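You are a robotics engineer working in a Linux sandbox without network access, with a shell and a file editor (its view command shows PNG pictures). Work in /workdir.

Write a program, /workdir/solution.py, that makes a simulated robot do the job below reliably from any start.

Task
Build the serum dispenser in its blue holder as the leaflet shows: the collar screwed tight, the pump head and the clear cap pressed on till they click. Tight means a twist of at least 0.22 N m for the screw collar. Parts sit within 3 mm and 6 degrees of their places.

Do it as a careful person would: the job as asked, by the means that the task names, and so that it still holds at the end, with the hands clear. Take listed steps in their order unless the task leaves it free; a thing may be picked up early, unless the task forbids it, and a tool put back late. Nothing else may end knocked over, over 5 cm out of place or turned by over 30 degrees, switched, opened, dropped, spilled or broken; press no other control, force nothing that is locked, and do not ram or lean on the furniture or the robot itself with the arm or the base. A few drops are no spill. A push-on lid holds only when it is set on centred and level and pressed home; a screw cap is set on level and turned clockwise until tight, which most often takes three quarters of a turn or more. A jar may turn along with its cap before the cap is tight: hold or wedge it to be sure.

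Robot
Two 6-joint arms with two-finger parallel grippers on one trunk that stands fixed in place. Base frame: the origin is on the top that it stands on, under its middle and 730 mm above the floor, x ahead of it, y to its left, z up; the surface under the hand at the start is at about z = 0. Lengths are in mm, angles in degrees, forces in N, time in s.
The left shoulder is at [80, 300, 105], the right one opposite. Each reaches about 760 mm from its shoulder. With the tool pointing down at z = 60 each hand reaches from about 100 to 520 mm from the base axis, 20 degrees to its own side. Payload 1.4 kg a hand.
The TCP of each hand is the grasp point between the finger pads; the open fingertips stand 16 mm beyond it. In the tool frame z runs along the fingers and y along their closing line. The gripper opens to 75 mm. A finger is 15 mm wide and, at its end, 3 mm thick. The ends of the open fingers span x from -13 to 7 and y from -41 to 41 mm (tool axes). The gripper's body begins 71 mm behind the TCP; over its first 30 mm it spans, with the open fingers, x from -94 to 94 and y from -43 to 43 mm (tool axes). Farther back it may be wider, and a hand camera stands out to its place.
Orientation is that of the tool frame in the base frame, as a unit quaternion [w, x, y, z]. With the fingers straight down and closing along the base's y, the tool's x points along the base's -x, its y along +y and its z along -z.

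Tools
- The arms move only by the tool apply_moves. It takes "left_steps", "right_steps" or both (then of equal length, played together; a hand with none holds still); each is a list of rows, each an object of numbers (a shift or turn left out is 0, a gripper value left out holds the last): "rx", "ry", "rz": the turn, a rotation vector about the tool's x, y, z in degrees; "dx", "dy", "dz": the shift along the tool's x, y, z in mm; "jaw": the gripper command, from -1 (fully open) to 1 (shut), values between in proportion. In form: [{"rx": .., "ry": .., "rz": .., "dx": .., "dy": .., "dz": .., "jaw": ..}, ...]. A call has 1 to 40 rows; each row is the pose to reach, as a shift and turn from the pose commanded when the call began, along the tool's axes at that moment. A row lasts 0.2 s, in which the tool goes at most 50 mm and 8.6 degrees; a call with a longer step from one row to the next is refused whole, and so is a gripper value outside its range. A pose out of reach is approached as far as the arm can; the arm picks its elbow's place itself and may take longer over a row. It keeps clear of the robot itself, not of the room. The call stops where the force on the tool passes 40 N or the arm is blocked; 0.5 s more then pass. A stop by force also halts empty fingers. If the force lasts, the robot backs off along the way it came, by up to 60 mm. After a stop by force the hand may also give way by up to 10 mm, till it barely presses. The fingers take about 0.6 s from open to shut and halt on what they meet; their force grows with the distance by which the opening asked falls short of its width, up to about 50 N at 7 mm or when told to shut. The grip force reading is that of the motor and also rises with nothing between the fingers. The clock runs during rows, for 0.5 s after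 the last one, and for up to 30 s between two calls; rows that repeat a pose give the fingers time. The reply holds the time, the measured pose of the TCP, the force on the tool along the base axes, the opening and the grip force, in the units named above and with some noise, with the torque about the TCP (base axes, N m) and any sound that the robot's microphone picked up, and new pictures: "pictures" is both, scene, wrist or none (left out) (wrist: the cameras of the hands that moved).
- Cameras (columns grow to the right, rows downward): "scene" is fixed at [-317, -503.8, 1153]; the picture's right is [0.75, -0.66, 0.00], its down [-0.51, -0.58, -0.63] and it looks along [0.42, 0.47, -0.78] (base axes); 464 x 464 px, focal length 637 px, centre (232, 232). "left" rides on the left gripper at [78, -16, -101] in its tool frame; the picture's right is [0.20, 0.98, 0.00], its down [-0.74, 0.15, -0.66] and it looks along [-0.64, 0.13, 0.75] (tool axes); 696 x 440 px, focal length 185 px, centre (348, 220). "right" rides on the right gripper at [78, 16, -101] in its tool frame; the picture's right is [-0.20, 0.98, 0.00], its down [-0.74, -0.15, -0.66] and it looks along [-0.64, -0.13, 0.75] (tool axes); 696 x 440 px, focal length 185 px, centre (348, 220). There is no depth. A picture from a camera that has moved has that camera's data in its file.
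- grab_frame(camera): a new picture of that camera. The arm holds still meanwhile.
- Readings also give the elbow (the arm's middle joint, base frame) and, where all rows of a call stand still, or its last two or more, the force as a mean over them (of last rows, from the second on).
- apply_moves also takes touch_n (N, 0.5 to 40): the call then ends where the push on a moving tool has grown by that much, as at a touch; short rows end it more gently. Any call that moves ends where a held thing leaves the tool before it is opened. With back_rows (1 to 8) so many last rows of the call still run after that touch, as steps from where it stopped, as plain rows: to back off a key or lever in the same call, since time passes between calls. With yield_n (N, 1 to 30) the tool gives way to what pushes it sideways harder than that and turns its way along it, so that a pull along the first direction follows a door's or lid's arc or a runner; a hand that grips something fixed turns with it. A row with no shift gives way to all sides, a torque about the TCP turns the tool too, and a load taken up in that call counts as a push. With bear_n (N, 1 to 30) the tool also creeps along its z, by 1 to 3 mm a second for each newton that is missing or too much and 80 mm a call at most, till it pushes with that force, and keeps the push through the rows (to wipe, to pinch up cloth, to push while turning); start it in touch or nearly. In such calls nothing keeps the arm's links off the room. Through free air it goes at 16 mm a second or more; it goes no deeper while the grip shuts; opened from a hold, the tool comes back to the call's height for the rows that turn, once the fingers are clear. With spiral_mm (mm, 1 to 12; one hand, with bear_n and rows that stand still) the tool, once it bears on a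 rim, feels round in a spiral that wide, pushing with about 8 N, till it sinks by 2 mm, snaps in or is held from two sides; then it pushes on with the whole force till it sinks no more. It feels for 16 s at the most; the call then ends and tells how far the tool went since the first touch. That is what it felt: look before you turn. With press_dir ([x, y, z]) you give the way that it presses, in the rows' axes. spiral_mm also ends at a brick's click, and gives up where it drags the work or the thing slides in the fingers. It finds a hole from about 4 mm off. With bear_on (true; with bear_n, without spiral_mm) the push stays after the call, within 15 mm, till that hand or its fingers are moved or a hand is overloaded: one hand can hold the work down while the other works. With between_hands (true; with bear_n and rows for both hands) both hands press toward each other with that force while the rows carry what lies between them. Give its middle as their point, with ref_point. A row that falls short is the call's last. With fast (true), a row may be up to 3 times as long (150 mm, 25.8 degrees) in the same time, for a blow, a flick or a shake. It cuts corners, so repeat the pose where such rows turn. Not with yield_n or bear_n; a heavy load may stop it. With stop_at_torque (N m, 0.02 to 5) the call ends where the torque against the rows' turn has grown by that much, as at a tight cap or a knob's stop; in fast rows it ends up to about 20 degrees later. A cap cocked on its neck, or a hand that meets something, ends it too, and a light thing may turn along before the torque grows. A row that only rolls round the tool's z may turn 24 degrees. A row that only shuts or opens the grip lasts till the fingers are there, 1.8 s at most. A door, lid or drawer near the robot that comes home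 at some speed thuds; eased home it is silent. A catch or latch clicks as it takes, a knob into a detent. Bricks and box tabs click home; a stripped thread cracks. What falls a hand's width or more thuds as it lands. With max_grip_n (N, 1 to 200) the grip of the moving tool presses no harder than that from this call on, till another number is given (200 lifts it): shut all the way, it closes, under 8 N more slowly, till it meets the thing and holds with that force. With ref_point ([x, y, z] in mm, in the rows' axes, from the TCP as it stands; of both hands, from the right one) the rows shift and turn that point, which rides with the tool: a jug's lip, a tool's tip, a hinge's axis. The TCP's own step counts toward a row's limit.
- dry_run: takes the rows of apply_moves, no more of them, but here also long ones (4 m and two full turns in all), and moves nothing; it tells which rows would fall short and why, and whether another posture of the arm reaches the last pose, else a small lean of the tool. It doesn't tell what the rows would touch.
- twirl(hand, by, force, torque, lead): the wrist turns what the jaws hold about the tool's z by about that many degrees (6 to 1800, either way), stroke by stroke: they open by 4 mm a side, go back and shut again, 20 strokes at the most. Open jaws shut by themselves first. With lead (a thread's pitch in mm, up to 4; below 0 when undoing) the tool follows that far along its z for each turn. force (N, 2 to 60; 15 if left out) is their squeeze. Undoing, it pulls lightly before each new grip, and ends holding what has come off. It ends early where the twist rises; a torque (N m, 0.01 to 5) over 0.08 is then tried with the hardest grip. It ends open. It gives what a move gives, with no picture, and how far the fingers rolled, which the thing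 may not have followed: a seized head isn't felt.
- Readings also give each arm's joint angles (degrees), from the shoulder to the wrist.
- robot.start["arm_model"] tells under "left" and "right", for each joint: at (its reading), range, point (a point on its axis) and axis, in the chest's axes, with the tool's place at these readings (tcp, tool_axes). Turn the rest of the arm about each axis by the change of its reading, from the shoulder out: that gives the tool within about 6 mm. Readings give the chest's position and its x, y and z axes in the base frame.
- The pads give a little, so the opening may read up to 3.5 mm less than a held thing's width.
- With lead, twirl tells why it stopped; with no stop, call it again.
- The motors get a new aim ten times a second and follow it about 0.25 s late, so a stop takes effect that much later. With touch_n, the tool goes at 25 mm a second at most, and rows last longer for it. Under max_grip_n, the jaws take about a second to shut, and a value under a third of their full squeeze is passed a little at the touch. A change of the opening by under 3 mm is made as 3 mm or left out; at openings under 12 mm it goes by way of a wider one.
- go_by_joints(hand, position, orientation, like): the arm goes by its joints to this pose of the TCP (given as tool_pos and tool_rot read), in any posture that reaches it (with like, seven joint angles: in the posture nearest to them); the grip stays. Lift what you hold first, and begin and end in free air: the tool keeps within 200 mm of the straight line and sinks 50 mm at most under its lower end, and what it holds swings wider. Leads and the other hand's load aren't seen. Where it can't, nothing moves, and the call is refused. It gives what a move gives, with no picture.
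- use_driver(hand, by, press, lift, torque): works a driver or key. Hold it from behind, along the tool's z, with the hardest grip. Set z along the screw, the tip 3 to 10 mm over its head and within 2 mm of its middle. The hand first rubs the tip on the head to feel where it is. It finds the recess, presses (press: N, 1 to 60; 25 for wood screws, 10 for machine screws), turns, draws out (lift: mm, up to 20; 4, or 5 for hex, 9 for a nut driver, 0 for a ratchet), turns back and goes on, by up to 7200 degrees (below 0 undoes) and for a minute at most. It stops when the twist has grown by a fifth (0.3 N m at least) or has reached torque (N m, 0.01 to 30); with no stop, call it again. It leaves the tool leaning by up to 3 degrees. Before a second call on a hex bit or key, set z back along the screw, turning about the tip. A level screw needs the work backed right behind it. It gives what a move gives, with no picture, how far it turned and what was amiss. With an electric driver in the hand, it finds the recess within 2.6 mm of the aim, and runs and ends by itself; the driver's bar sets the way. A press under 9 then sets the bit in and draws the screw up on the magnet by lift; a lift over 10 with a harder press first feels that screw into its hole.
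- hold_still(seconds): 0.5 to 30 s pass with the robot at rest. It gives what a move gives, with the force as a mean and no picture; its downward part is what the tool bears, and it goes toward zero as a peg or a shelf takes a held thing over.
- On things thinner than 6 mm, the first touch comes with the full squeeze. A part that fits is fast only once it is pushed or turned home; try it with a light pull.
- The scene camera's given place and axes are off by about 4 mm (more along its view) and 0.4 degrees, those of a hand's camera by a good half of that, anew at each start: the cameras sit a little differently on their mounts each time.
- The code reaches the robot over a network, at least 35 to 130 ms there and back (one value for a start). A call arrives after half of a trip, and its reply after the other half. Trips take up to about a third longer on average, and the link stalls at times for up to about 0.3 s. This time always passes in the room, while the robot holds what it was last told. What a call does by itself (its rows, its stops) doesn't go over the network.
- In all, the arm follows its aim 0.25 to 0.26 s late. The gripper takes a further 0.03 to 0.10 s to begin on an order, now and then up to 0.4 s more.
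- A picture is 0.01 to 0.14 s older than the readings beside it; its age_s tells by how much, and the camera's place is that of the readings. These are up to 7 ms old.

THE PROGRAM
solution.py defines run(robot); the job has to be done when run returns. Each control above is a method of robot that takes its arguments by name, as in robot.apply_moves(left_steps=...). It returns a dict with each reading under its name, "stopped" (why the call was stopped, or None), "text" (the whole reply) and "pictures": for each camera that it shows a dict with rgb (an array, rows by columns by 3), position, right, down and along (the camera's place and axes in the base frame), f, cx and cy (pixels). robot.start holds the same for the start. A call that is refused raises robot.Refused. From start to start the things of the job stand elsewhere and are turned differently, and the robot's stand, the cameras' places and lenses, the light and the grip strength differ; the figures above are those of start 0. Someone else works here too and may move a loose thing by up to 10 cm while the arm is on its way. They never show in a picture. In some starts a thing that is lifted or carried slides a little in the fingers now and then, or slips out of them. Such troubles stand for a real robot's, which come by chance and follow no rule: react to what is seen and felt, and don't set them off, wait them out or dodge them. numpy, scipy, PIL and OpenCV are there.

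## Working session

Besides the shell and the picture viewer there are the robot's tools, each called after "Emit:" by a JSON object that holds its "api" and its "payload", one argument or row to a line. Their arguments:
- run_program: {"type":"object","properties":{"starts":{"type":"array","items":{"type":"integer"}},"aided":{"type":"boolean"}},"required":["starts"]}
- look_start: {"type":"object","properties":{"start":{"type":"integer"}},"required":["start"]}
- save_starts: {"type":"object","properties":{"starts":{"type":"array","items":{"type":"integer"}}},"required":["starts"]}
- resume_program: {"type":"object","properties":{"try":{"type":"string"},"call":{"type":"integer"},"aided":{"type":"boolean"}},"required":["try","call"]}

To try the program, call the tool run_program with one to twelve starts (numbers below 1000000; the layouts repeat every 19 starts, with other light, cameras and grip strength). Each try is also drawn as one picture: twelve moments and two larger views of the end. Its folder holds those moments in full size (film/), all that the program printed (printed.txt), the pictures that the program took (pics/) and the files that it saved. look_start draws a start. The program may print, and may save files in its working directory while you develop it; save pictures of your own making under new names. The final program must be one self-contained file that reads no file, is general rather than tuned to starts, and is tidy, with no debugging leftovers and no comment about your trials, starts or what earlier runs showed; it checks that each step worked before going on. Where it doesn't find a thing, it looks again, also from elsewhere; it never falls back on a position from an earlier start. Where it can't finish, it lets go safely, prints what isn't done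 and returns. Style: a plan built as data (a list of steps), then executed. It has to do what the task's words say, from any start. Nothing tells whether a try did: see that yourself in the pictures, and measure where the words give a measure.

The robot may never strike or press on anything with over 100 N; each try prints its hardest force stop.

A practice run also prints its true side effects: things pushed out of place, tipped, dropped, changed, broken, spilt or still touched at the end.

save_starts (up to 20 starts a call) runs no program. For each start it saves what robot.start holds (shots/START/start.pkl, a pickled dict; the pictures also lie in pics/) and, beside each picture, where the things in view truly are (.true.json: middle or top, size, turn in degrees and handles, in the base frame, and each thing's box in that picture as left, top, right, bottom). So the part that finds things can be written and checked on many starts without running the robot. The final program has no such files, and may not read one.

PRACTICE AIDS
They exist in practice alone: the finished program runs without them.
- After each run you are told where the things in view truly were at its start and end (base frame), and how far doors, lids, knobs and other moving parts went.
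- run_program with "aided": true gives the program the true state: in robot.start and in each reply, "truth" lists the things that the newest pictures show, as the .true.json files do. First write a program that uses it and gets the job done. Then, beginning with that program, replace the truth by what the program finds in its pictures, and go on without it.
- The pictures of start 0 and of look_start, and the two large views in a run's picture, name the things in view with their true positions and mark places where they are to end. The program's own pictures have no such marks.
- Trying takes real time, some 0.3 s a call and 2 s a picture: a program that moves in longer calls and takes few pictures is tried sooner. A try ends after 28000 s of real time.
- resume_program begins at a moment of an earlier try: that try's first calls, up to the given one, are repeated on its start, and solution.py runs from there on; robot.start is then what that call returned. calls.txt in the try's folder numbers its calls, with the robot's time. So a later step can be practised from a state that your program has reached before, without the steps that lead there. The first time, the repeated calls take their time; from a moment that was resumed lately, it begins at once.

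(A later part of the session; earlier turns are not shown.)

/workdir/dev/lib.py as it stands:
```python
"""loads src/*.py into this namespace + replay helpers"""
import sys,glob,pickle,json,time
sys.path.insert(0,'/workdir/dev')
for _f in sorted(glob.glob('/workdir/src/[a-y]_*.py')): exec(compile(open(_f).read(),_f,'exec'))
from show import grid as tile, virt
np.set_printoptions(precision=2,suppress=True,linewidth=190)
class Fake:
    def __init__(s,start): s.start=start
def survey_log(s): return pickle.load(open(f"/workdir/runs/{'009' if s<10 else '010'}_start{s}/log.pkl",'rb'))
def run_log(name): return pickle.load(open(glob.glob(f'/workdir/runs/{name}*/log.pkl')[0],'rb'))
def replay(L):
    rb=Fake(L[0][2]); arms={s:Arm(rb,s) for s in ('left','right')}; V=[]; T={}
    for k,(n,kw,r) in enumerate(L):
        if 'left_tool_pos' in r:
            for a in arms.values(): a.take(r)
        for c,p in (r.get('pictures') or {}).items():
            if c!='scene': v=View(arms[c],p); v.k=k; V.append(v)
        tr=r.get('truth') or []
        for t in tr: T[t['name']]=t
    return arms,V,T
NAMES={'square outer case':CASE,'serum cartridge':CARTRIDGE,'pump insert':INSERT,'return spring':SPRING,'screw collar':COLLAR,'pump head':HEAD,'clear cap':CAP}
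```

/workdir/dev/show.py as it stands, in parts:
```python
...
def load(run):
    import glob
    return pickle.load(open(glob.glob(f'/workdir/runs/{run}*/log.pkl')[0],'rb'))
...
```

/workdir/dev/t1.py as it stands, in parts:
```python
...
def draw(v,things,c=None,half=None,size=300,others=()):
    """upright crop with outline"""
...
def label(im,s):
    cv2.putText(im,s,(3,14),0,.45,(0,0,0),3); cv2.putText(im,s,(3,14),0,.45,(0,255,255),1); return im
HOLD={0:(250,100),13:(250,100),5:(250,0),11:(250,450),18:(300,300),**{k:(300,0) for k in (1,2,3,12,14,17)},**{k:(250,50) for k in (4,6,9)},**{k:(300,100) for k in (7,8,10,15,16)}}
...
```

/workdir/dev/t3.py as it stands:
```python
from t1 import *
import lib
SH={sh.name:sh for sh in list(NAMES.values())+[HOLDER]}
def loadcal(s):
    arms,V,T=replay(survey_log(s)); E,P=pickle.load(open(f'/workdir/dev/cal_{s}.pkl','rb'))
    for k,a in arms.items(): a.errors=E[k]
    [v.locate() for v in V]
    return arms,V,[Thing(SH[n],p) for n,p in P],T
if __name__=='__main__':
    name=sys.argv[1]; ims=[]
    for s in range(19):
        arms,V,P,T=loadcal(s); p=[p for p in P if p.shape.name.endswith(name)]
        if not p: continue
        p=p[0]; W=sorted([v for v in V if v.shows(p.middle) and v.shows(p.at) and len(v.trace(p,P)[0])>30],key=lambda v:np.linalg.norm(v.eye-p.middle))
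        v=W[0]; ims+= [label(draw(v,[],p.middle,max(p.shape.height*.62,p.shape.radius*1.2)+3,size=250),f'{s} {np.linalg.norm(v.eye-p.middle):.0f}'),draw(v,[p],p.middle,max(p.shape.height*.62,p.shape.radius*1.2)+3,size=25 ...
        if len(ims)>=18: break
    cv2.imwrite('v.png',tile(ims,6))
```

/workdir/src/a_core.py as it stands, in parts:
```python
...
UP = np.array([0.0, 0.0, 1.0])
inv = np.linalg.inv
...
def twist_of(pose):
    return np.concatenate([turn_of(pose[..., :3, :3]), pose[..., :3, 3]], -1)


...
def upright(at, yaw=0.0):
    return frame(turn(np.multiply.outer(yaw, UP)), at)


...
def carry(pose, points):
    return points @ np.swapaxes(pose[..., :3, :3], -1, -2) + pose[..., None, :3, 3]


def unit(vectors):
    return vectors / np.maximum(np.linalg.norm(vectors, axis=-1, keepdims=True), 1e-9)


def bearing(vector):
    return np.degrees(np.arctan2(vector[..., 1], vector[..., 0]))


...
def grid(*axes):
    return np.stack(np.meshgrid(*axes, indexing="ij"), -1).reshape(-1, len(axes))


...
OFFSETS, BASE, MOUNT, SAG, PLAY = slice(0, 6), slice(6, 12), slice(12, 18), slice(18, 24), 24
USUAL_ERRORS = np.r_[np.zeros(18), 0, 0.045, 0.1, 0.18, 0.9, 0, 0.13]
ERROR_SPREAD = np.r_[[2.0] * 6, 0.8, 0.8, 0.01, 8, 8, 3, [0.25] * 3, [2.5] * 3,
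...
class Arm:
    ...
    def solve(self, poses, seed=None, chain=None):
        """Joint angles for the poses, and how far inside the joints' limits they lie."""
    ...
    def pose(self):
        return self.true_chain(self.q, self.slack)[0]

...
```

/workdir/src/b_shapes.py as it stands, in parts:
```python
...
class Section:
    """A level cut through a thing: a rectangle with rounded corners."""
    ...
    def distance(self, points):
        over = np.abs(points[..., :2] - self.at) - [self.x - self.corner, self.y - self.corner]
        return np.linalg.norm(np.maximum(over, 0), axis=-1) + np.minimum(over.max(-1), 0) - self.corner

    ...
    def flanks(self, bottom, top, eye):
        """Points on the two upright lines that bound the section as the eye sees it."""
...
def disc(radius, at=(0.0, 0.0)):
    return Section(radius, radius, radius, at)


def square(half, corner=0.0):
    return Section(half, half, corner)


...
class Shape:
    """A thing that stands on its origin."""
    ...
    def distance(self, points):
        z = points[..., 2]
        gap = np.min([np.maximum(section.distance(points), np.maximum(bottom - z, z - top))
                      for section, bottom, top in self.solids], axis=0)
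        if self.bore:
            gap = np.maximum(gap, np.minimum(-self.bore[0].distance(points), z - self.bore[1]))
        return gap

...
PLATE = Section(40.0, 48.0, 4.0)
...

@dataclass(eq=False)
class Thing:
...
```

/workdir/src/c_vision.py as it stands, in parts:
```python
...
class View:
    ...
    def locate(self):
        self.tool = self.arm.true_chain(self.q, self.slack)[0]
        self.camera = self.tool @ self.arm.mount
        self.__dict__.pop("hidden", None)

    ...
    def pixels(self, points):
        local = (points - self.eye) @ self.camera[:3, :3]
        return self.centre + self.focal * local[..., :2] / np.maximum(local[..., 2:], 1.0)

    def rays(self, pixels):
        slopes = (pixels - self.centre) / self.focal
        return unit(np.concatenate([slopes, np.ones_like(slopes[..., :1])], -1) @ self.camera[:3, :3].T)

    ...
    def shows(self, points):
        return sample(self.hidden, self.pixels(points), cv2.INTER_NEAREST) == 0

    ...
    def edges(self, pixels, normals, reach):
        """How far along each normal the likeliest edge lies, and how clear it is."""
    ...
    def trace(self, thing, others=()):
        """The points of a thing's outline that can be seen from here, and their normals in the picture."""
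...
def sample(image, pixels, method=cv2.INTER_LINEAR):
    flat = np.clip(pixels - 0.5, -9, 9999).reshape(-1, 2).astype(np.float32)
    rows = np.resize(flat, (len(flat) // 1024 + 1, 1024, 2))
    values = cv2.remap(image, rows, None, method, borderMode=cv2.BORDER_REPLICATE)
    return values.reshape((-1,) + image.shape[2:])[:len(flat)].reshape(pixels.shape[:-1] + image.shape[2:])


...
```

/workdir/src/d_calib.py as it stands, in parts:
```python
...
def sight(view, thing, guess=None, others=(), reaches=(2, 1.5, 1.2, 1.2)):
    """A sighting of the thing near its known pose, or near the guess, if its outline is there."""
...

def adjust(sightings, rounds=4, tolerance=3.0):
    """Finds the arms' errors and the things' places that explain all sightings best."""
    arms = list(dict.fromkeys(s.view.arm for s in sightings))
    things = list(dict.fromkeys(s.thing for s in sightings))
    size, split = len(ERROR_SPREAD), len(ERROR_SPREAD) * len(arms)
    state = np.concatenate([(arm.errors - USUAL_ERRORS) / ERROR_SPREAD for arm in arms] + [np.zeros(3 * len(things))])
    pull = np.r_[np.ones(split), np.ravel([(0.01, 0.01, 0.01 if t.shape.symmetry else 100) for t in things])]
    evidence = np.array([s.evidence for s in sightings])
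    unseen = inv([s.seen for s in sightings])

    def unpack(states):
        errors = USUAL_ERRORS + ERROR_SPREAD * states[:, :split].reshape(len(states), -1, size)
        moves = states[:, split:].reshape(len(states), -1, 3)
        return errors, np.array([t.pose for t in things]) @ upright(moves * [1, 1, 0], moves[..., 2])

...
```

View /workdir/dev/v.png

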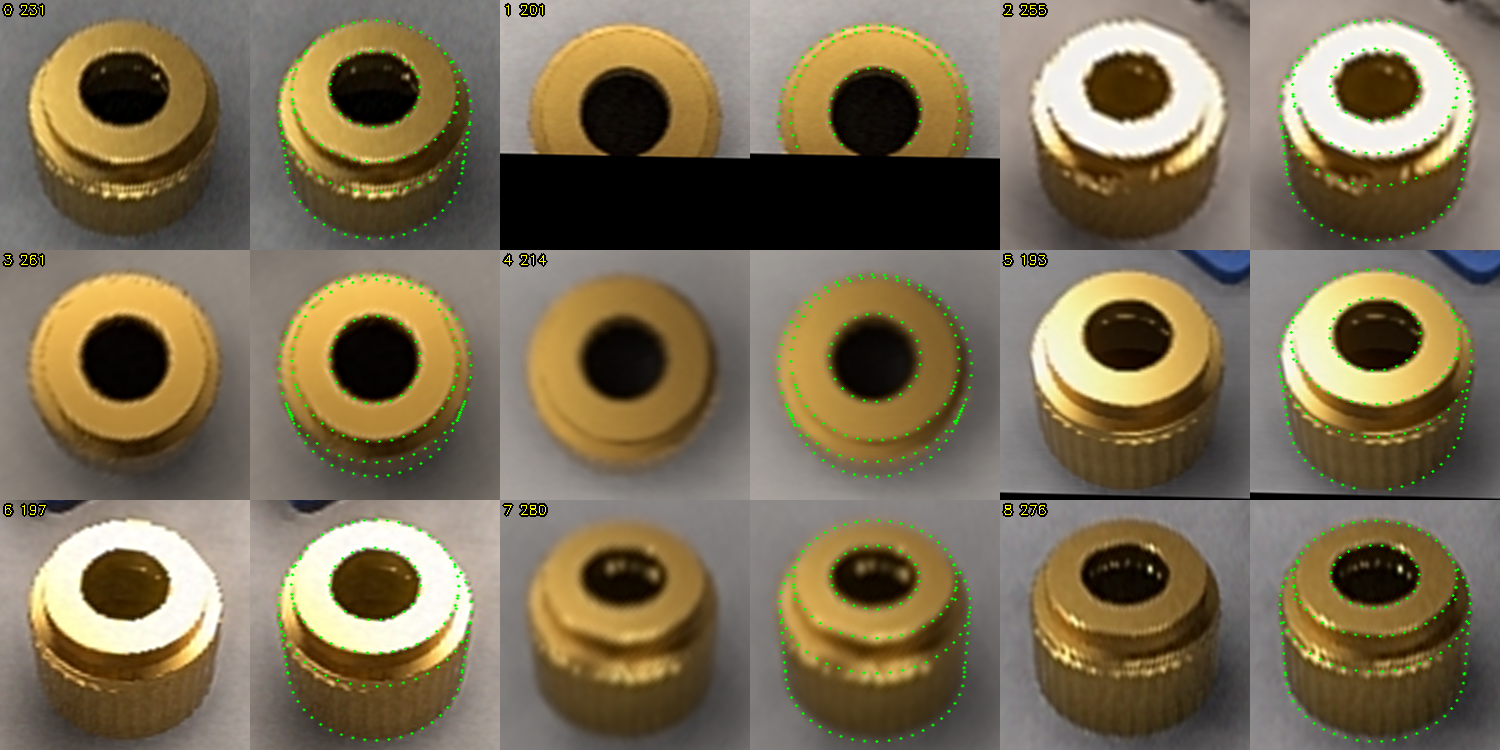

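```bash
cd /workdir/dev; cat > t4.py <<'E'
from t3 import *
import inspect
src=open('/workdir/src/d_calib.py').read().replace("(0.01, 0.01, 0.01 if t.shape.symmetry else 100) for t in things","((50,50,50) if t.shape is HOLDER else (3,3,3 if t.shape.symmetry else 100)) for t in things").replace('def adjust','def adjust_pin')
exec(src[src.index('def adjust_pin'):])
rows=[]
for s in map(int,sys.argv[2:]):
    arms,V,P,T=loadcal(s); H=P[-1]
    tr={sh:upright([*T[n]['centre'][:2],0],T[n]['yaw'] if sh.symmetry else 0) for n,sh in NAMES.items() if n in T}; tr[HOLDER]=upright([*HOLD[s],0])
    for it in range(2):
        S=[g for v in V for p in P if np.linalg.norm(v.eye-p.at)<380 and (g:=sight(v,p,None,P))]
        for g in S:   # re-express round things' yaw
            if not g.thing.shape.symmetry:
                R=upright(np.zeros(3),-twist_of(g.thing.pose)[2]); g.seen=g.seen@R; B=np.kron(np.eye(2),R[:3,:3]); g.evidence=np.c_[g.evidence[:,:6]@B,g.evidence[:,6]]
        for p in P: p.pose=tr[p.shape].copy()
        e=adjust_pin(S,6); [v.locate() for v in V]
    print(s,np.percentile(e,[25,50,75,95]),[a.errors[SAG][4].round(2) for a in arms.values()])
    for g in S:
        v,t=g.view,g.thing; sh=t.shape
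        if np.linalg.norm(v.eye-t.middle)>300: continue
        eye=(v.eye-t.at)@t.pose[:3,:3]
        curves=[(('rim',i),sec,sec.rim(z)) for i,(sec,z) in enumerate(sh.rims)]+[(('flank',i),sec,sec.flanks(a,b,eye)) for i,(sec,a,b) in enumerate(sh.solids) if b-a>4]
        pts,nor=v.trace(t,P); loc=carry(inv(t.pose),pts); px=v.pixels(pts); off,cl=v.edges(px,nor,1.5)
        for key,sec,(p,tg) in curves:
            m=np.linalg.norm(loc[:,None]-p,axis=2).min(1)<1e-4
            if not m.any(): continue
            q=loc[m]; out=unit(np.stack([sec.distance(q+d)-sec.distance(q-d) for d in .01*np.eye(3)],-1))
            a=((v.pixels(pts[m]+.1*out@t.pose[:3,:3].T)-px[m])*nor[m]).sum(1)/.1; b=((v.pixels(pts[m]+.1*UP)-px[m])*nor[m]).sum(1)/.1
            side=out[:,:2]@unit(eye[:2])
            for r in zip(a,b,off[m],cl[m],side): rows.append((sh.name,key,s)+r)
pickle.dump(rows,open(sys.argv[1],'wb'))
E
cat > t5.py <<'E'
from t3 import *
rows=pickle.load(open('ra.pkl','rb'))+pickle.load(open('rb.pkl','rb')); D={}
for r in rows: D.setdefault(r[:2],[]).append(r[3:])
for (n,key),d in D.items():
    a,b,off,cl,side=np.array(d).T; sh=SH[n]; w=cl.copy()
    for it in range(8):
        A=np.c_[a,b]; x=np.linalg.solve(A.T@(A*w[:,None])+np.eye(2),A.T@(w*off)); r=off-A@x; w=cl/(1+(r/.35)**2)
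    sec,z=(sh.rims[key[1]] if key[0]=='rim' else sh.solids[key[1]][:2])
    txt=''
    for lo,hi in((-1.1,-.5),(-.5,.5),(.5,1.1)):
        m=(side>lo)&(side<=hi)
        if m.sum()>30: txt+=f' | n{m.sum():5d} cl{cl[m].mean():.2f} b{np.median((off*np.sign(a))[m&(cl>.3)]):+.2f} sd{1.48*np.median(np.abs(r[m&(cl>.3)])):.2f}'
        else: txt+=' |'+' '*28
    print(f'{n[-6:]:6s} {key[0][0]}{key[1]} r{sec.x:5.2f} z{z:5.1f} dr{x[0]:+.2f} dz{x[1]:+.2f}',txt)
E
export OMP_NUM_THREADS=1 OPENBLAS_NUM_THREADS=1; (python3 t4.py ra.pkl 0 1 2 3 4 5 6 7 8 > a.txt &  python3 t4.py rb.pkl 9 10 11 12 13 14 15 16 17 18 > b.txt; wait); cat a.txt b.txt | tr '\n' ';'; echo; python3 t5.py
```

```text
0 [1.5  1.98 3.03 4.42] [np.float64(0.28), np.float64(0.45)];1 [1.86 2.72 3.65 5.24] [np.float64(0.6), np.float64(0.7)];2 [1.9  2.56 3.5  6.2 ] [np.float64(0.52), np.float64(0.37)];3 [1.72 2.49 3.19 4.71] [np.float64(0.4), np.float64(0.55)];4 [1.99 2.56 3.77 5.58] [np.float64(0.75), np.float64(0.38)];5 [1.7  2.34 3.05 4.36] [np.float64(0.33), np.float64(0.42)];6 [1.62 2.17 2.97 4.72] [np.float64(0.4), np.float64(0.07)];7 [1.7  2.13 3.37 4.98] [np.float64(0.3), np.float64(0.76)];8 [1.68 2.26 3.08 4.44] [np.float64(0.34), np.float64(0.74)];9 [1.81 2.89 3.78 5.36] [np.float64(0.53), np.float64(0.56)];10 [1.88 2.51 3.99 5.6 ] [np.float64(0.63), np.float64(1.01)];11 [1.89 2.68 3.53 4.8 ] [np.float64(0.29), np.float64(0.9)];12 [1.92 2.43 3.31 4.69] [np.float64(0.61), np.float64(0.29)];13 [1.64 2.35 3.43 4.73] [np.float64(0.33), np.float64(0.55)];14 [2.07 3.02 4.1  5.5 ] [np.float64(0.61), np.float64(0.6)];15 [1.65 2.43 3.19 4.75] [np.float64(0.51), np.float64(0.52)];16 [1.64 2.21 3.04 4.71] [np.float64(0.33), np.float64(0.74)];17 [1.72 2.37 3.04 4.63] [np.float64(0.7), np.float64(0.31)];18 [1.47 2.21 2.98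 4.32] [np.float64(0.63), np.float64(0.9)];
insert r1 r14.50 z 13.6 dr-0.02 dz+1.01  |                             | n  963 cl0.99 b-0.09 sd0.43 | n 1539 cl0.98 b-0.44 sd0.49
insert r2 r14.50 z 15.6 dr+0.17 dz-0.11  | n  932 cl1.00 b+0.20 sd0.38 | n 1586 cl1.00 b+0.08 sd0.39 | n 1541 cl0.99 b+0.31 sd0.51
insert r3 r 8.50 z 25.5 dr+0.39 dz-0.24  | n  650 cl0.94 b+0.27 sd0.47 | n  944 cl0.87 b+0.16 sd0.78 | n  917 cl0.99 b+0.50 sd0.46
insert r4 r 3.00 z 26.0 dr-0.24 dz+0.37  |                             | n  445 cl0.98 b-0.34 sd0.46 | n  533 cl0.99 b-0.39 sd0.37
insert r5 r 3.00 z 44.5 dr-0.12 dz+0.43  |                             | n  490 cl0.90 b-0.19 sd0.78 | n  542 cl0.93 b-0.48 sd0.83
insert f2 r 9.00 z 15.6 dr-0.05 dz+0.00  |                             | n  800 cl0.86 b-0.06 sd0.55 |                            
insert f3 r 3.00 z 25.5 dr-0.17 dz-0.00  |                             | n 1628 cl0.96 b-0.22 sd0.46 |                            
spring r0 r 5.90 z  0.0 dr+0.04 dz+0.05  |                             | n  307 cl0.93 b+0.01 sd0.73 | n  433 cl0.94 b+0.01 sd0.49
spring r1 r 5.90 z 12.0 dr+0.11 dz+0.10  | n  435 cl0.94 b+0.24 sd0.40 | n  440 cl0.97 b+0.00 sd0.49 | n  434 cl0.99 b+0.11 sd0.51
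spring r2 r 3.50 z 12.0 dr-0.33 dz+0.03  | n  376 cl0.99 b-0.33 sd0.50 | n  376 cl0.98 b-0.30 sd0.47 | n  376 cl0.98 b-0.37 sd0.46
spring f0 r 5.90 z  0.0 dr-0.15 dz-0.00  |                             | n  750 cl0.97 b-0.18 sd0.70 |                            
case   r0 r19.90 z  0.0 dr-0.15 dz+0.11  |                             | n  776 cl0.83 b-0.14 sd0.43 | n 1964 cl0.91 b-0.18 sd0.28
case   r1 r19.90 z 71.8 dr-0.11 dz+0.04  | n  586 cl0.96 b-0.20 sd0.50 | n 1633 cl0.97 b-0.08 sd0.57 | n 2031 cl0.83 b-0.22 sd0.67
case   r2 r17.60 z 82.0 dr+0.02 dz-0.29  | n 1775 cl0.93 b-0.30 sd0.73 | n 1797 cl0.90 b+0.00 sd0.67 | n 1808 cl0.93 b+0.19 sd0.49
case   r3 r16.25 z 82.0 dr-0.26 dz+0.34  | n 1629 cl0.95 b+0.00 sd0.71 | n 1620 cl0.93 b-0.31 sd0.73 | n 1653 cl0.97 b-0.47 sd0.53
case   f0 r19.90 z  0.0 dr-0.07 dz-0.00  |                             | n 3295 cl0.95 b-0.10 sd0.38 | n  118 cl0.77 b+0.24 sd0.76
case   f1 r18.20 z 71.8 dr-0.08 dz+0.00  |                             | n  707 cl0.92 b-0.11 sd0.64 |                            
tridge r0 r15.00 z  0.0 dr-0.08 dz+0.84  |                             | n  931 cl0.87 b-0.20 sd0.52 | n 1689 cl0.81 b-0.43 sd0.40
tridge r1 r15.00 z 72.2 dr+0.06 dz-0.19  |                             | n  898 cl0.89 b+0.16 sd0.56 | n 1669 cl0.97 b+0.16 sd0.35
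tridge r2 r15.00 z 88.0 dr+0.04 dz+0.05  | n 1586 cl0.99 b+0.12 sd0.35 | n 1596 cl0.97 b+0.06 sd0.45 | n 1625 cl0.98 b+0.03 sd0.42
tridge r3 r 8.10 z 88.0 dr-0.05 dz-0.72  | n  869 cl0.98 b-0.62 sd0.45 | n  865 cl0.96 b-0.08 sd0.49 | n  891 cl0.98 b+0.40 sd0.48
tridge f0 r15.00 z  0.0 dr-0.03 dz+0.00  |                             | n 3780 cl0.93 b-0.06 sd0.51 | n   39 cl1.00 b-0.09 sd0.46
p head r0 r10.90 z  0.0 dr-0.07 dz+0.22  |                             | n  450 cl0.97 b-0.20 sd0.43 | n  756 cl0.99 b-0.16 sd0.35
p head r1 r10.90 z 23.3 dr+0.05 dz+0.05  | n  754 cl0.99 b+0.09 sd0.38 | n  800 cl0.99 b+0.05 sd0.44 | n  777 cl0.76 b-0.03 sd0.50
p head r2 r 2.60 z 25.3 dr+0.05 dz-0.12  | n  369 cl1.00 b-0.00 sd0.33 | n  366 cl0.99 b+0.01 sd0.39 | n  366 cl1.00 b+0.17 sd0.37
p head f0 r10.90 z  0.0 dr-0.13 dz+0.00  |                             | n 1202 cl0.98 b-0.19 sd0.43 |                            
holder r0 r40.00 z  0.0 dr+0.19 dz+0.55  |                             | n  741 cl0.99 b+0.05 sd0.39 | n 3317 cl0.99 b-0.06 sd0.32
holder r1 r40.00 z  5.5 dr+0.10 dz-0.15  | n 1382 cl0.99 b-0.09 sd0.32 | n 3038 cl0.99 b+0.11 sd0.35 | n 3327 cl0.89 b+0.13 sd0.37
holder r2 r29.00 z 37.8 dr-0.02 dz-0.27  | n 3967 cl0.97 b-0.17 sd0.27 | n 3220 cl0.90 b-0.05 sd0.36 | n 3488 cl0.99 b+0.12 sd0.29
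holder r3 r23.00 z 37.8 dr-0.00 dz+0.19  | n 3984 cl0.89 b+0.03 sd0.27 | n 3338 cl0.93 b+0.09 sd0.39 | n 3522 cl0.97 b-0.21 sd0.46
holder r4 r 3.95 z  6.9 dr+0.04 dz-0.06  | n  680 cl0.98 b+0.03 sd0.37 | n  675 cl0.98 b-0.01 sd0.33 | n  664 cl0.99 b+0.09 sd0.29
holder r5 r 3.95 z  6.9 dr+0.02 dz-0.04  | n  704 cl0.99 b+0.03 sd0.32 | n  694 cl0.99 b-0.03 sd0.34 | n  686 cl0.99 b+0.09 sd0.33
holder r7 r 3.95 z  6.9 dr+0.03 dz-0.11  | n  639 cl0.97 b-0.01 sd0.36 | n  594 cl0.97 b-0.03 sd0.38 | n  576 cl0.99 b+0.14 sd0.37
holder f0 r40.00 z  0.0 dr+0.01 dz+0.00  |                             | n  317 cl1.00 b-0.01 sd0.32 | n   92 cl0.99 b+0.10 sd0.38
holder f1 r29.00 z  5.5 dr-0.72 dz-0.00  | n  310 cl0.97 b+0.05 sd0.70 | n 2540 cl0.93 b-0.60 sd0.49 | n 1519 cl0.86 b-0.66 sd0.35
collar r0 r20.80 z  0.0 dr-0.05 dz+0.66  |                             | n  669 cl0.94 b-0.10 sd0.48 | n 1388 cl0.96 b-0.31 sd0.38
collar r1 r20.80 z 23.7 dr-0.24 dz+0.36  | n  450 cl1.00 b-0.06 sd0.36 | n 1514 cl0.99 b-0.24 sd0.51 | n 1438 cl0.90 b-0.37 sd0.89
collar r2 r17.50 z 31.0 dr-0.01 dz-0.37  | n 1356 cl0.99 b-0.21 sd0.45 | n 1360 cl0.91 b+0.05 sd0.74 | n 1312 cl0.98 b+0.12 sd0.50
collar r3 r 9.50 z 31.0 dr-0.26 dz-0.31  | n  719 cl0.99 b-0.48 sd0.43 | n  720 cl0.97 b-0.30 sd0.48 | n  692 cl0.99 b-0.22 sd0.48
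collar f0 r20.80 z  0.0 dr-0.04 dz+0.00  |                             | n 1236 cl0.95 b-0.05 sd0.60 | n   35 cl1.00 b-0.28 sd0.43
collar f1 r17.50 z 23.7 dr-0.03 dz+0.00  |                             | n  360 cl0.88 b-0.00 sd0.65 |                            
holder r6 r 3.95 z  6.9 dr+0.02 dz-0.03  | n  722 cl0.98 b+0.01 sd0.36 | n  675 cl0.96 b-0.01 sd0.31 | n  652 cl0.98 b+0.10 sd0.31
insert r0 r 7.55 z  0.0 dr+0.14 dz+0.68  |                             | n  186 cl0.86 b+0.07 sd0.68 | n  516 cl0.83 b-0.27 sd0.52
cap    r0 r20.20 z  0.0 dr+0.00 dz-0.28  |                             | n  837 cl0.94 b-0.00 sd0.65 | n 1419 cl0.99 b+0.16 sd0.54
cap    r1 r20.20 z  2.4 dr+0.04 dz-0.06  |                             | n  840 cl0.94 b+0.06 sd0.64 | n 1424 cl0.98 b+0.04 sd0.47
cap    r2 r19.10 z 42.0 dr-0.06 dz+0.11  | n 1522 cl0.90 b-0.04 sd0.48 | n 1531 cl0.90 b+0.14 sd0.72 | n 1508 cl0.78 b-0.24 sd0.67
cap    f0 r19.90 z  0.0 dr+0.05 dz+0.00  |                             | n 2642 cl0.92 b+0.00 sd0.75 |                            
insert f0 r 7.55 z  0.0 dr+0.24 dz-0.00  |                             | n   40 cl0.82 b+0.43 sd0.67 |                            
```

```bash
cd /workdir; python3 - <<'E'
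p='src/b_shapes.py'; s=open(p).read()
a=s.index('PLATE = '); b=s.index('@dataclass(eq=False)')
s=s[:a]+'''PLATE, SOCKET, BODY = Section(40.1, 48.1, 4.0), square(29, 2.5), square(19.8, 3.8)
HOLDER = Shape("holder", ((PLATE, 0, 5.4), (SOCKET, 5.4, 37.5)),
               ((PLATE, 0.5), (PLATE, 5.4), (SOCKET, 37.5), (square(23), 38),
                *((disc(4, (x, y)), 6.8) for x in (-31.1, 31.1) for y in (-39.1, 39.1))),
               (square(23), 6), 180)
CASE = Shape("case", ((BODY, 0, 71.8), (disc(18.1), 71.8, 82)),
             ((BODY, 0.2), (BODY, 71.8), (disc(17.7), 81.8), (disc(16.1), 82)), (disc(16.1), 3), 90)
CARTRIDGE = Shape("cartridge", ((disc(14.95), 0, 88),),
                  ((disc(14.95), 0.9), (disc(15), 72), (disc(15), 88), (disc(8.05), 87.2)), (disc(9), 70))
INSERT = Shape("pump insert", ((disc(7.7), 0, 14), (disc(14.5), 14, 15.5), (disc(9), 15.5, 25.3),
                               (disc(2.85), 25.3, 45.5)),
               ((disc(7.7), 0.7), (disc(14.5), 14), (disc(14.6), 15.5), (disc(8.9), 25.3), (disc(2.85), 26.3),
                (disc(2.85), 45)))
COLLAR = Shape("collar", ((disc(20.7), 0, 24), (disc(17.5), 24, 30.7)),
               ((disc(20.7), 0.8), (disc(20.6), 24), (disc(17.5), 30.7), (disc(9.25), 30.7)), (disc(9.25), 0))
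SPRING = Shape("spring", ((disc(5.8), 0, 12),), ((disc(5.9), 0), (disc(6), 12), (disc(3.2), 12)), (disc(3.2), 0))
HEAD = Shape("pump head", ((disc(10.8), 0, 23.3), (disc(9.5), 23.3, 25)),
             ((disc(10.8), 0.3), (disc(10.9), 23.3), (disc(2.65), 25.2)))
CAP = Shape("cap", ((disc(19.9), 0, 42),), ((disc(20.2), -0.1), (disc(20.2), 2.4), (disc(19.1), 42)))


'''+s[b:]
open(p,'w').write(s)
E
sed -i 's/0.045, 0.1, 0.18, 0.9, 0, 0.13/0.03, 0.1, 0.17, 0.5, 0, 0.13/' src/a_core.py
cd dev; export OMP_NUM_THREADS=1 OPENBLAS_NUM_THREADS=1; (python3 t2.py 0 1 2 3 4 5 6 7 8 > a.txt &  python3 t2.py 9 10 11 12 13 14 15 16 17 18 > b.txt; wait); cat a.txt b.txt | cut -c1-100
cat > t6.py <<'E'
from t3 import *
names=['holder','case','cartridge','insert','collar','spring','head','cap']; rows=[]
rng=np.random.default_rng(int(sys.argv[1]))
C=[loadcal(s) for s in rng.permutation(19)[:7]]
for n in names:
    for arms,V,P,T in C:
        p=[p for p in P if p.shape.name.endswith(n)][0]
        W=[v for v in V if v.shows(p.middle) and v.shows(p.at) and np.linalg.norm(v.eye-p.middle)<400]
        for v in rng.permutation(np.array(W+W,object))[:2]: rows.append(label(draw(v,[],p.middle,max(p.shape.height*.62,p.shape.radius*1.2)+10,size=110),f'{np.linalg.norm(v.eye-p.middle):.0f}'))
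cv2.imwrite('v.png',tile(rows,14))
E
python3 t6.py 1
```

```text
0 n 107 miss [1.26 1.83 2.42 4.26] err [0.47 0.43 0.34 0.19 0.5  0.28 0.35 0.19] H 1.3 [-4.1   5.47]
1 n 111 miss [1.45 2.22 3.09 3.98] err [0.26 0.81 0.97 0.4  0.14 0.43 0.39 0.06] H -0.2 [-2.61 -1.01
2 n 108 miss [1.45 2.08 3.35 5.25] err [0.8  0.49 1.   0.39 0.47 0.45 0.9  0.1 ] H -1.5 [-3.04 -8.66
3 n 101 miss [1.38 2.06 2.79 3.96] err [0.84 0.26 0.82 0.78 0.06 0.2  0.51 0.28] H -0.6 [-9.78 -2.23
4 n 105 miss [1.61 2.2  3.15 5.4 ] err [0.78 0.6  0.32 0.56 0.67 0.46 0.35 0.24] H -0.4 [-15.89   2.
5 n 114 miss [1.36 1.94 2.66 3.37] err [0.43 0.22 0.57 0.25 0.35 0.09 0.48 0.22] H -0.4 [-5.77 -0.67
6 n 118 miss [1.44 1.99 2.78 4.85] err [0.58 0.27 0.54 0.4  0.61 0.13 0.08 0.13] H -1.0 [ 3.22 -0.21
7 n 90 miss [1.48 2.07 2.91 4.42] err [1.42 0.58 0.52 0.6  0.92 0.08 0.18 0.08] H -0.9 [11.21 -5.07]
8 n 104 miss [1.56 2.01 2.88 4.47] err [0.74 0.67 0.71 0.24 0.48 1.   0.49 0.05] H -0.1 [ 0.54 -0.54
9 n 111 miss [1.59 2.11 3.2  4.81] err [0.94 1.   0.93 1.14 0.53 0.64 0.17 0.14] H -0.8 [8.82 0.05] 
10 n 97 miss [1.72 2.52 3.5  5.17] err [1.08 1.5  0.81 0.99 0.67 0.17 0.64 0.36] H -0.4 [12.6   1.19
11 n 65 miss [1.8  2.41 3.24 4.17] err [0.84 0.38 0.43 0.52 0.88 0.3  0.95 0.15] H -1.1 [-21.35  -0.
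12 n 111 miss [1.62 2.11 2.85 4.02] err [0.58 0.21 0.89 0.47 0.81 0.71 0.61 0.17] H -0.4 [-11.15  -3
13 n 108 miss [1.33 1.94 2.97 4.43] err [0.8  0.6  0.66 0.71 1.03 0.46 0.73 0.2 ] H -1.2 [-1.8  -4.4
14 n 116 miss [1.87 2.65 3.66 5.24] err [0.88 0.33 0.72 0.71 1.3  0.8  0.22 0.12] H -0.9 [ 9.42 -2.2
15 n 111 miss [1.43 2.05 2.93 3.94] err [0.48 0.7  0.73 0.22 0.73 0.73 0.36 0.07] H -0.2 [-7.24  1.2
16 n 109 miss [1.42 1.92 2.7  4.18] err [0.39 0.52 0.45 0.33 0.21 0.26 0.18 0.22] H 0.8 [-7.26  5.53
17 n 110 miss [1.46 2.08 2.8  4.22] err [0.64 0.63 0.97 0.09 0.07 0.52 0.12 0.2 ] H -2.0 [ 4.84 -6.4
18 n 61 miss [1.19 1.62 2.2  3.63] err [0.04 0.44 0.77 0.53 0.51 0.46 0.43 0.45] H -0.1 [-6.87  0.04
```

View /workdir/dev/v.png

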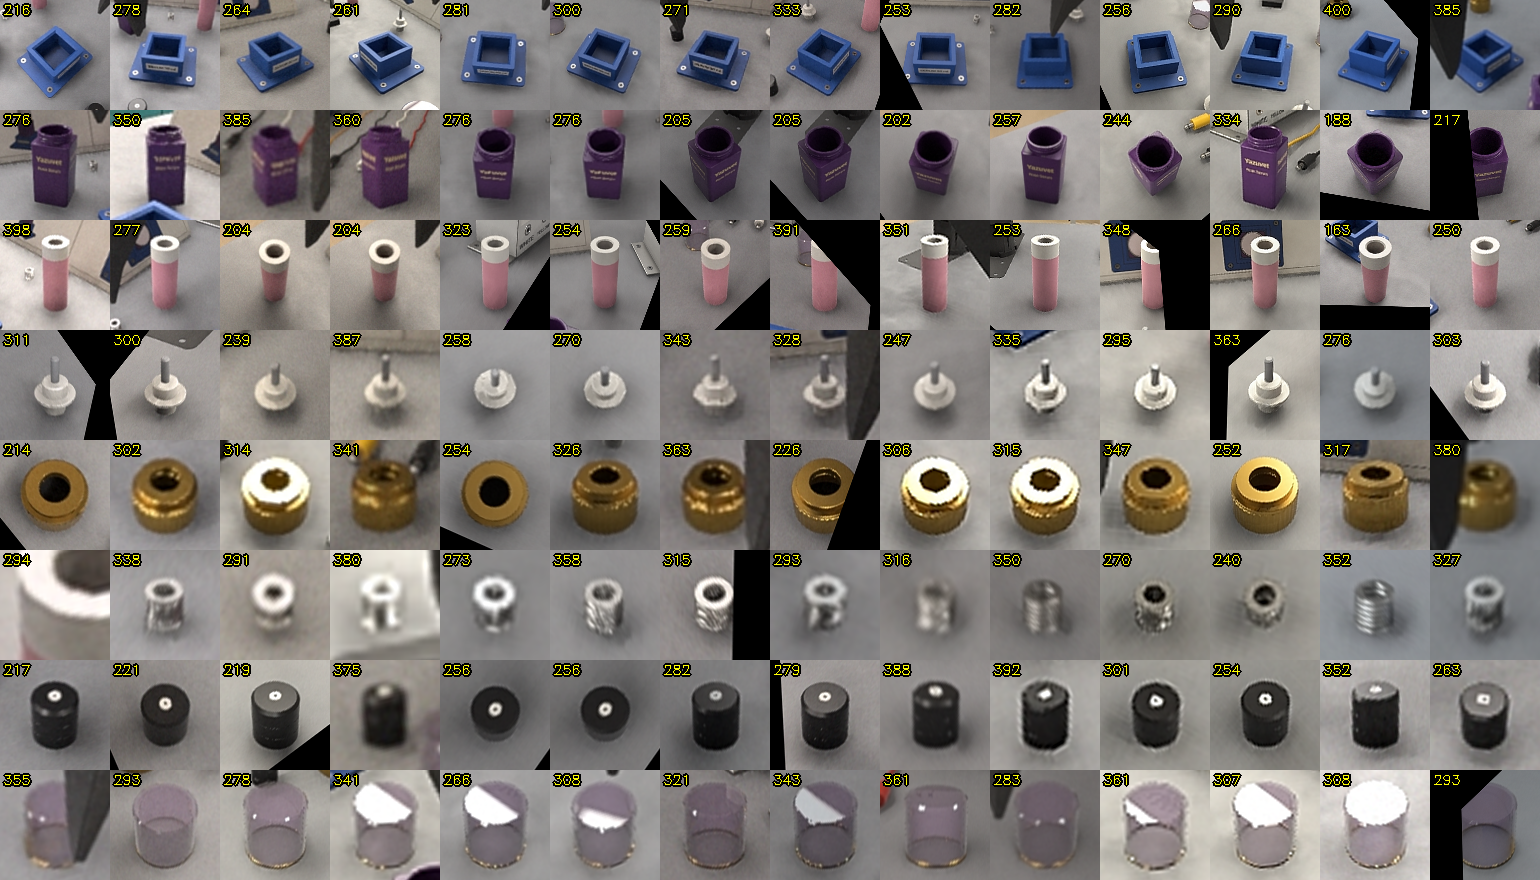

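```bash
cd /workdir/dev; cat > t7.py <<'E'
from t3 import *
def tones(v):
    logs=np.log(cv2.GaussianBlur(v.rgb,(0,0),0.7).astype(np.float32)+12)
    l=logs.mean(2); a=logs[...,0]-logs[...,1]; b=logs[...,2]-logs[...,1]
    px=grid(np.arange(4,696,8.),np.arange(4,440,8.)); r=v.rays(px); hit=v.eye+r*(-v.eye[2]/np.minimum(r[:,2:],-1e-3))
    ok=(sample(v.hidden,px,cv2.INTER_NEAREST)==0)&(hit[:,0]>0)&(hit[:,0]<450)&(np.linalg.norm(hit-v.eye,axis=1)<500)
    ab=sample(np.dstack([a,b]),px)[ok]; ab=ab[np.linalg.norm(ab,axis=1)<0.2]
    m=np.median(ab,axis=0) if len(ab)>30 else np.zeros(2)
    bg=np.log(cv2.medianBlur(v.rgb.mean(2).astype(np.uint8),61).astype(np.float32)+12)
    rough=np.sqrt(cv2.GaussianBlur((l-cv2.GaussianBlur(l,(0,0),2))**2,(0,0),1.2))
    return np.dstack([l-bg,a-m[0],b-m[1],rough]).astype(np.float32),m
PATCH={'holder':[(27,37.5),(33,30),(38,5)],'case':[(20,12),(20,30),(20,66)],'cartridge':[(15,15),(15,38),(15,60)],'pump insert':[(12,15.5),(6,25)],'collar':[(20.7,6),(20.7,16),(14,31)],'spring':[(5,12),(6,8),(0,12)],'pump head':[(11,7),(11,17),(7,25)],'cap':[(20,12),(20,22),(20,32)]}
if __name__=='__main__':
    D={}; Ms=[]
    for s in range(19):
        arms,V,P,T=loadcal(s)
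        for v in V:
            F,m=tones(v); Ms.append(m)
            for p in P:
                if np.linalg.norm(v.eye-p.middle)>420 or not v.shows(p.middle) or len(v.trace(p,P)[0])<.8*len(v.trace(p)[0]): continue
                az=np.radians(bearing(v.eye-p.at)+np.array([-45,0,45]))
                X=np.array([p.at+[r*np.cos(a),r*np.sin(a),z] for r,z in PATCH[p.shape.name] for a in az]); ok=v.shows(X)
                D.setdefault(p.shape.name,[]).append(sample(F,v.pixels(X))[ok])
                X=p.at+np.array([[r*np.cos(a),r*np.sin(a),0] for r in [p.shape.radius+9] for a in az]); D.setdefault('table',[]).append(sample(F,v.pixels(X))[v.shows(X)])
    print(np.percentile(Ms,[1,10,50,90,99],axis=0).T)
    for n,d in D.items():
        d=np.concatenate(d); print(f'{n:12s}',len(d),*[np.percentile(d[:,i],[5,25,50,75,95]) for i in range(4)])
E
python3 t7.py
```

```text
[[-0.02  0.01  0.03  0.07  0.09]
 [-0.12 -0.07 -0.02  0.01  0.02]]
cap          1988 [-0.38 -0.3  -0.23 -0.14 -0.01] [0.02 0.04 0.05 0.06 0.09] [0.   0.03 0.05 0.06 0.09] [0.01 0.01 0.03 0.04 0.08]
table        5149 [-0.26 -0.11 -0.04  0.    0.07] [-0.01 -0.    0.    0.01  0.02] [-0.01 -0.    0.    0.    0.01] [0.   0.01 0.01 0.02 0.05]
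pump insert  1403 [0.   0.14 0.24 0.34 0.44] [-0.01  0.01  0.01  0.02  0.02] [-0.05 -0.04 -0.04 -0.03 -0.02] [0.04 0.08 0.11 0.14 0.19]
spring       2119 [-1.09 -0.42 -0.17  0.07  0.34] [-0.02  0.    0.01  0.02  0.04] [-0.07 -0.04 -0.03 -0.02  0.01] [0.07 0.12 0.17 0.25 0.48]
case         1781 [-0.95 -0.59 -0.31 -0.09  0.04] [0.14 0.24 0.31 0.36 0.41] [0.2  0.35 0.43 0.5  0.56] [0.01 0.02 0.03 0.05 0.12]
holder       2514 [-0.84 -0.48 -0.17  0.16  0.49] [-0.49 -0.41 -0.33 -0.23 -0.04] [0.11 0.37 0.46 0.52 0.57] [0.01 0.03 0.09 0.17 0.27]
cartridge    1890 [-0.49 -0.26 -0.11  0.    0.13] [0.26 0.3  0.32 0.33 0.34] [0.05 0.06 0.07 0.08 0.1 ] [0.   0.01 0.02 0.03 0.07]
collar       1748 [-0.92 -0.72 -0.54 -0.19  0.45] [-0.02  0.16  0.19  0.21  0.24] [-0.67 -0.61 -0.52 -0.4  -0.04] [0.02 0.06 0.1  0.14 0.25]
pump head    1901 [-1.59 -1.32 -1.04 -0.69 -0.11] [-0.02 -0.    0.01  0.02  0.04] [-0.03 -0.02 -0.    0.01  0.03] [0.04 0.1  0.17 0.23 0.31]
```

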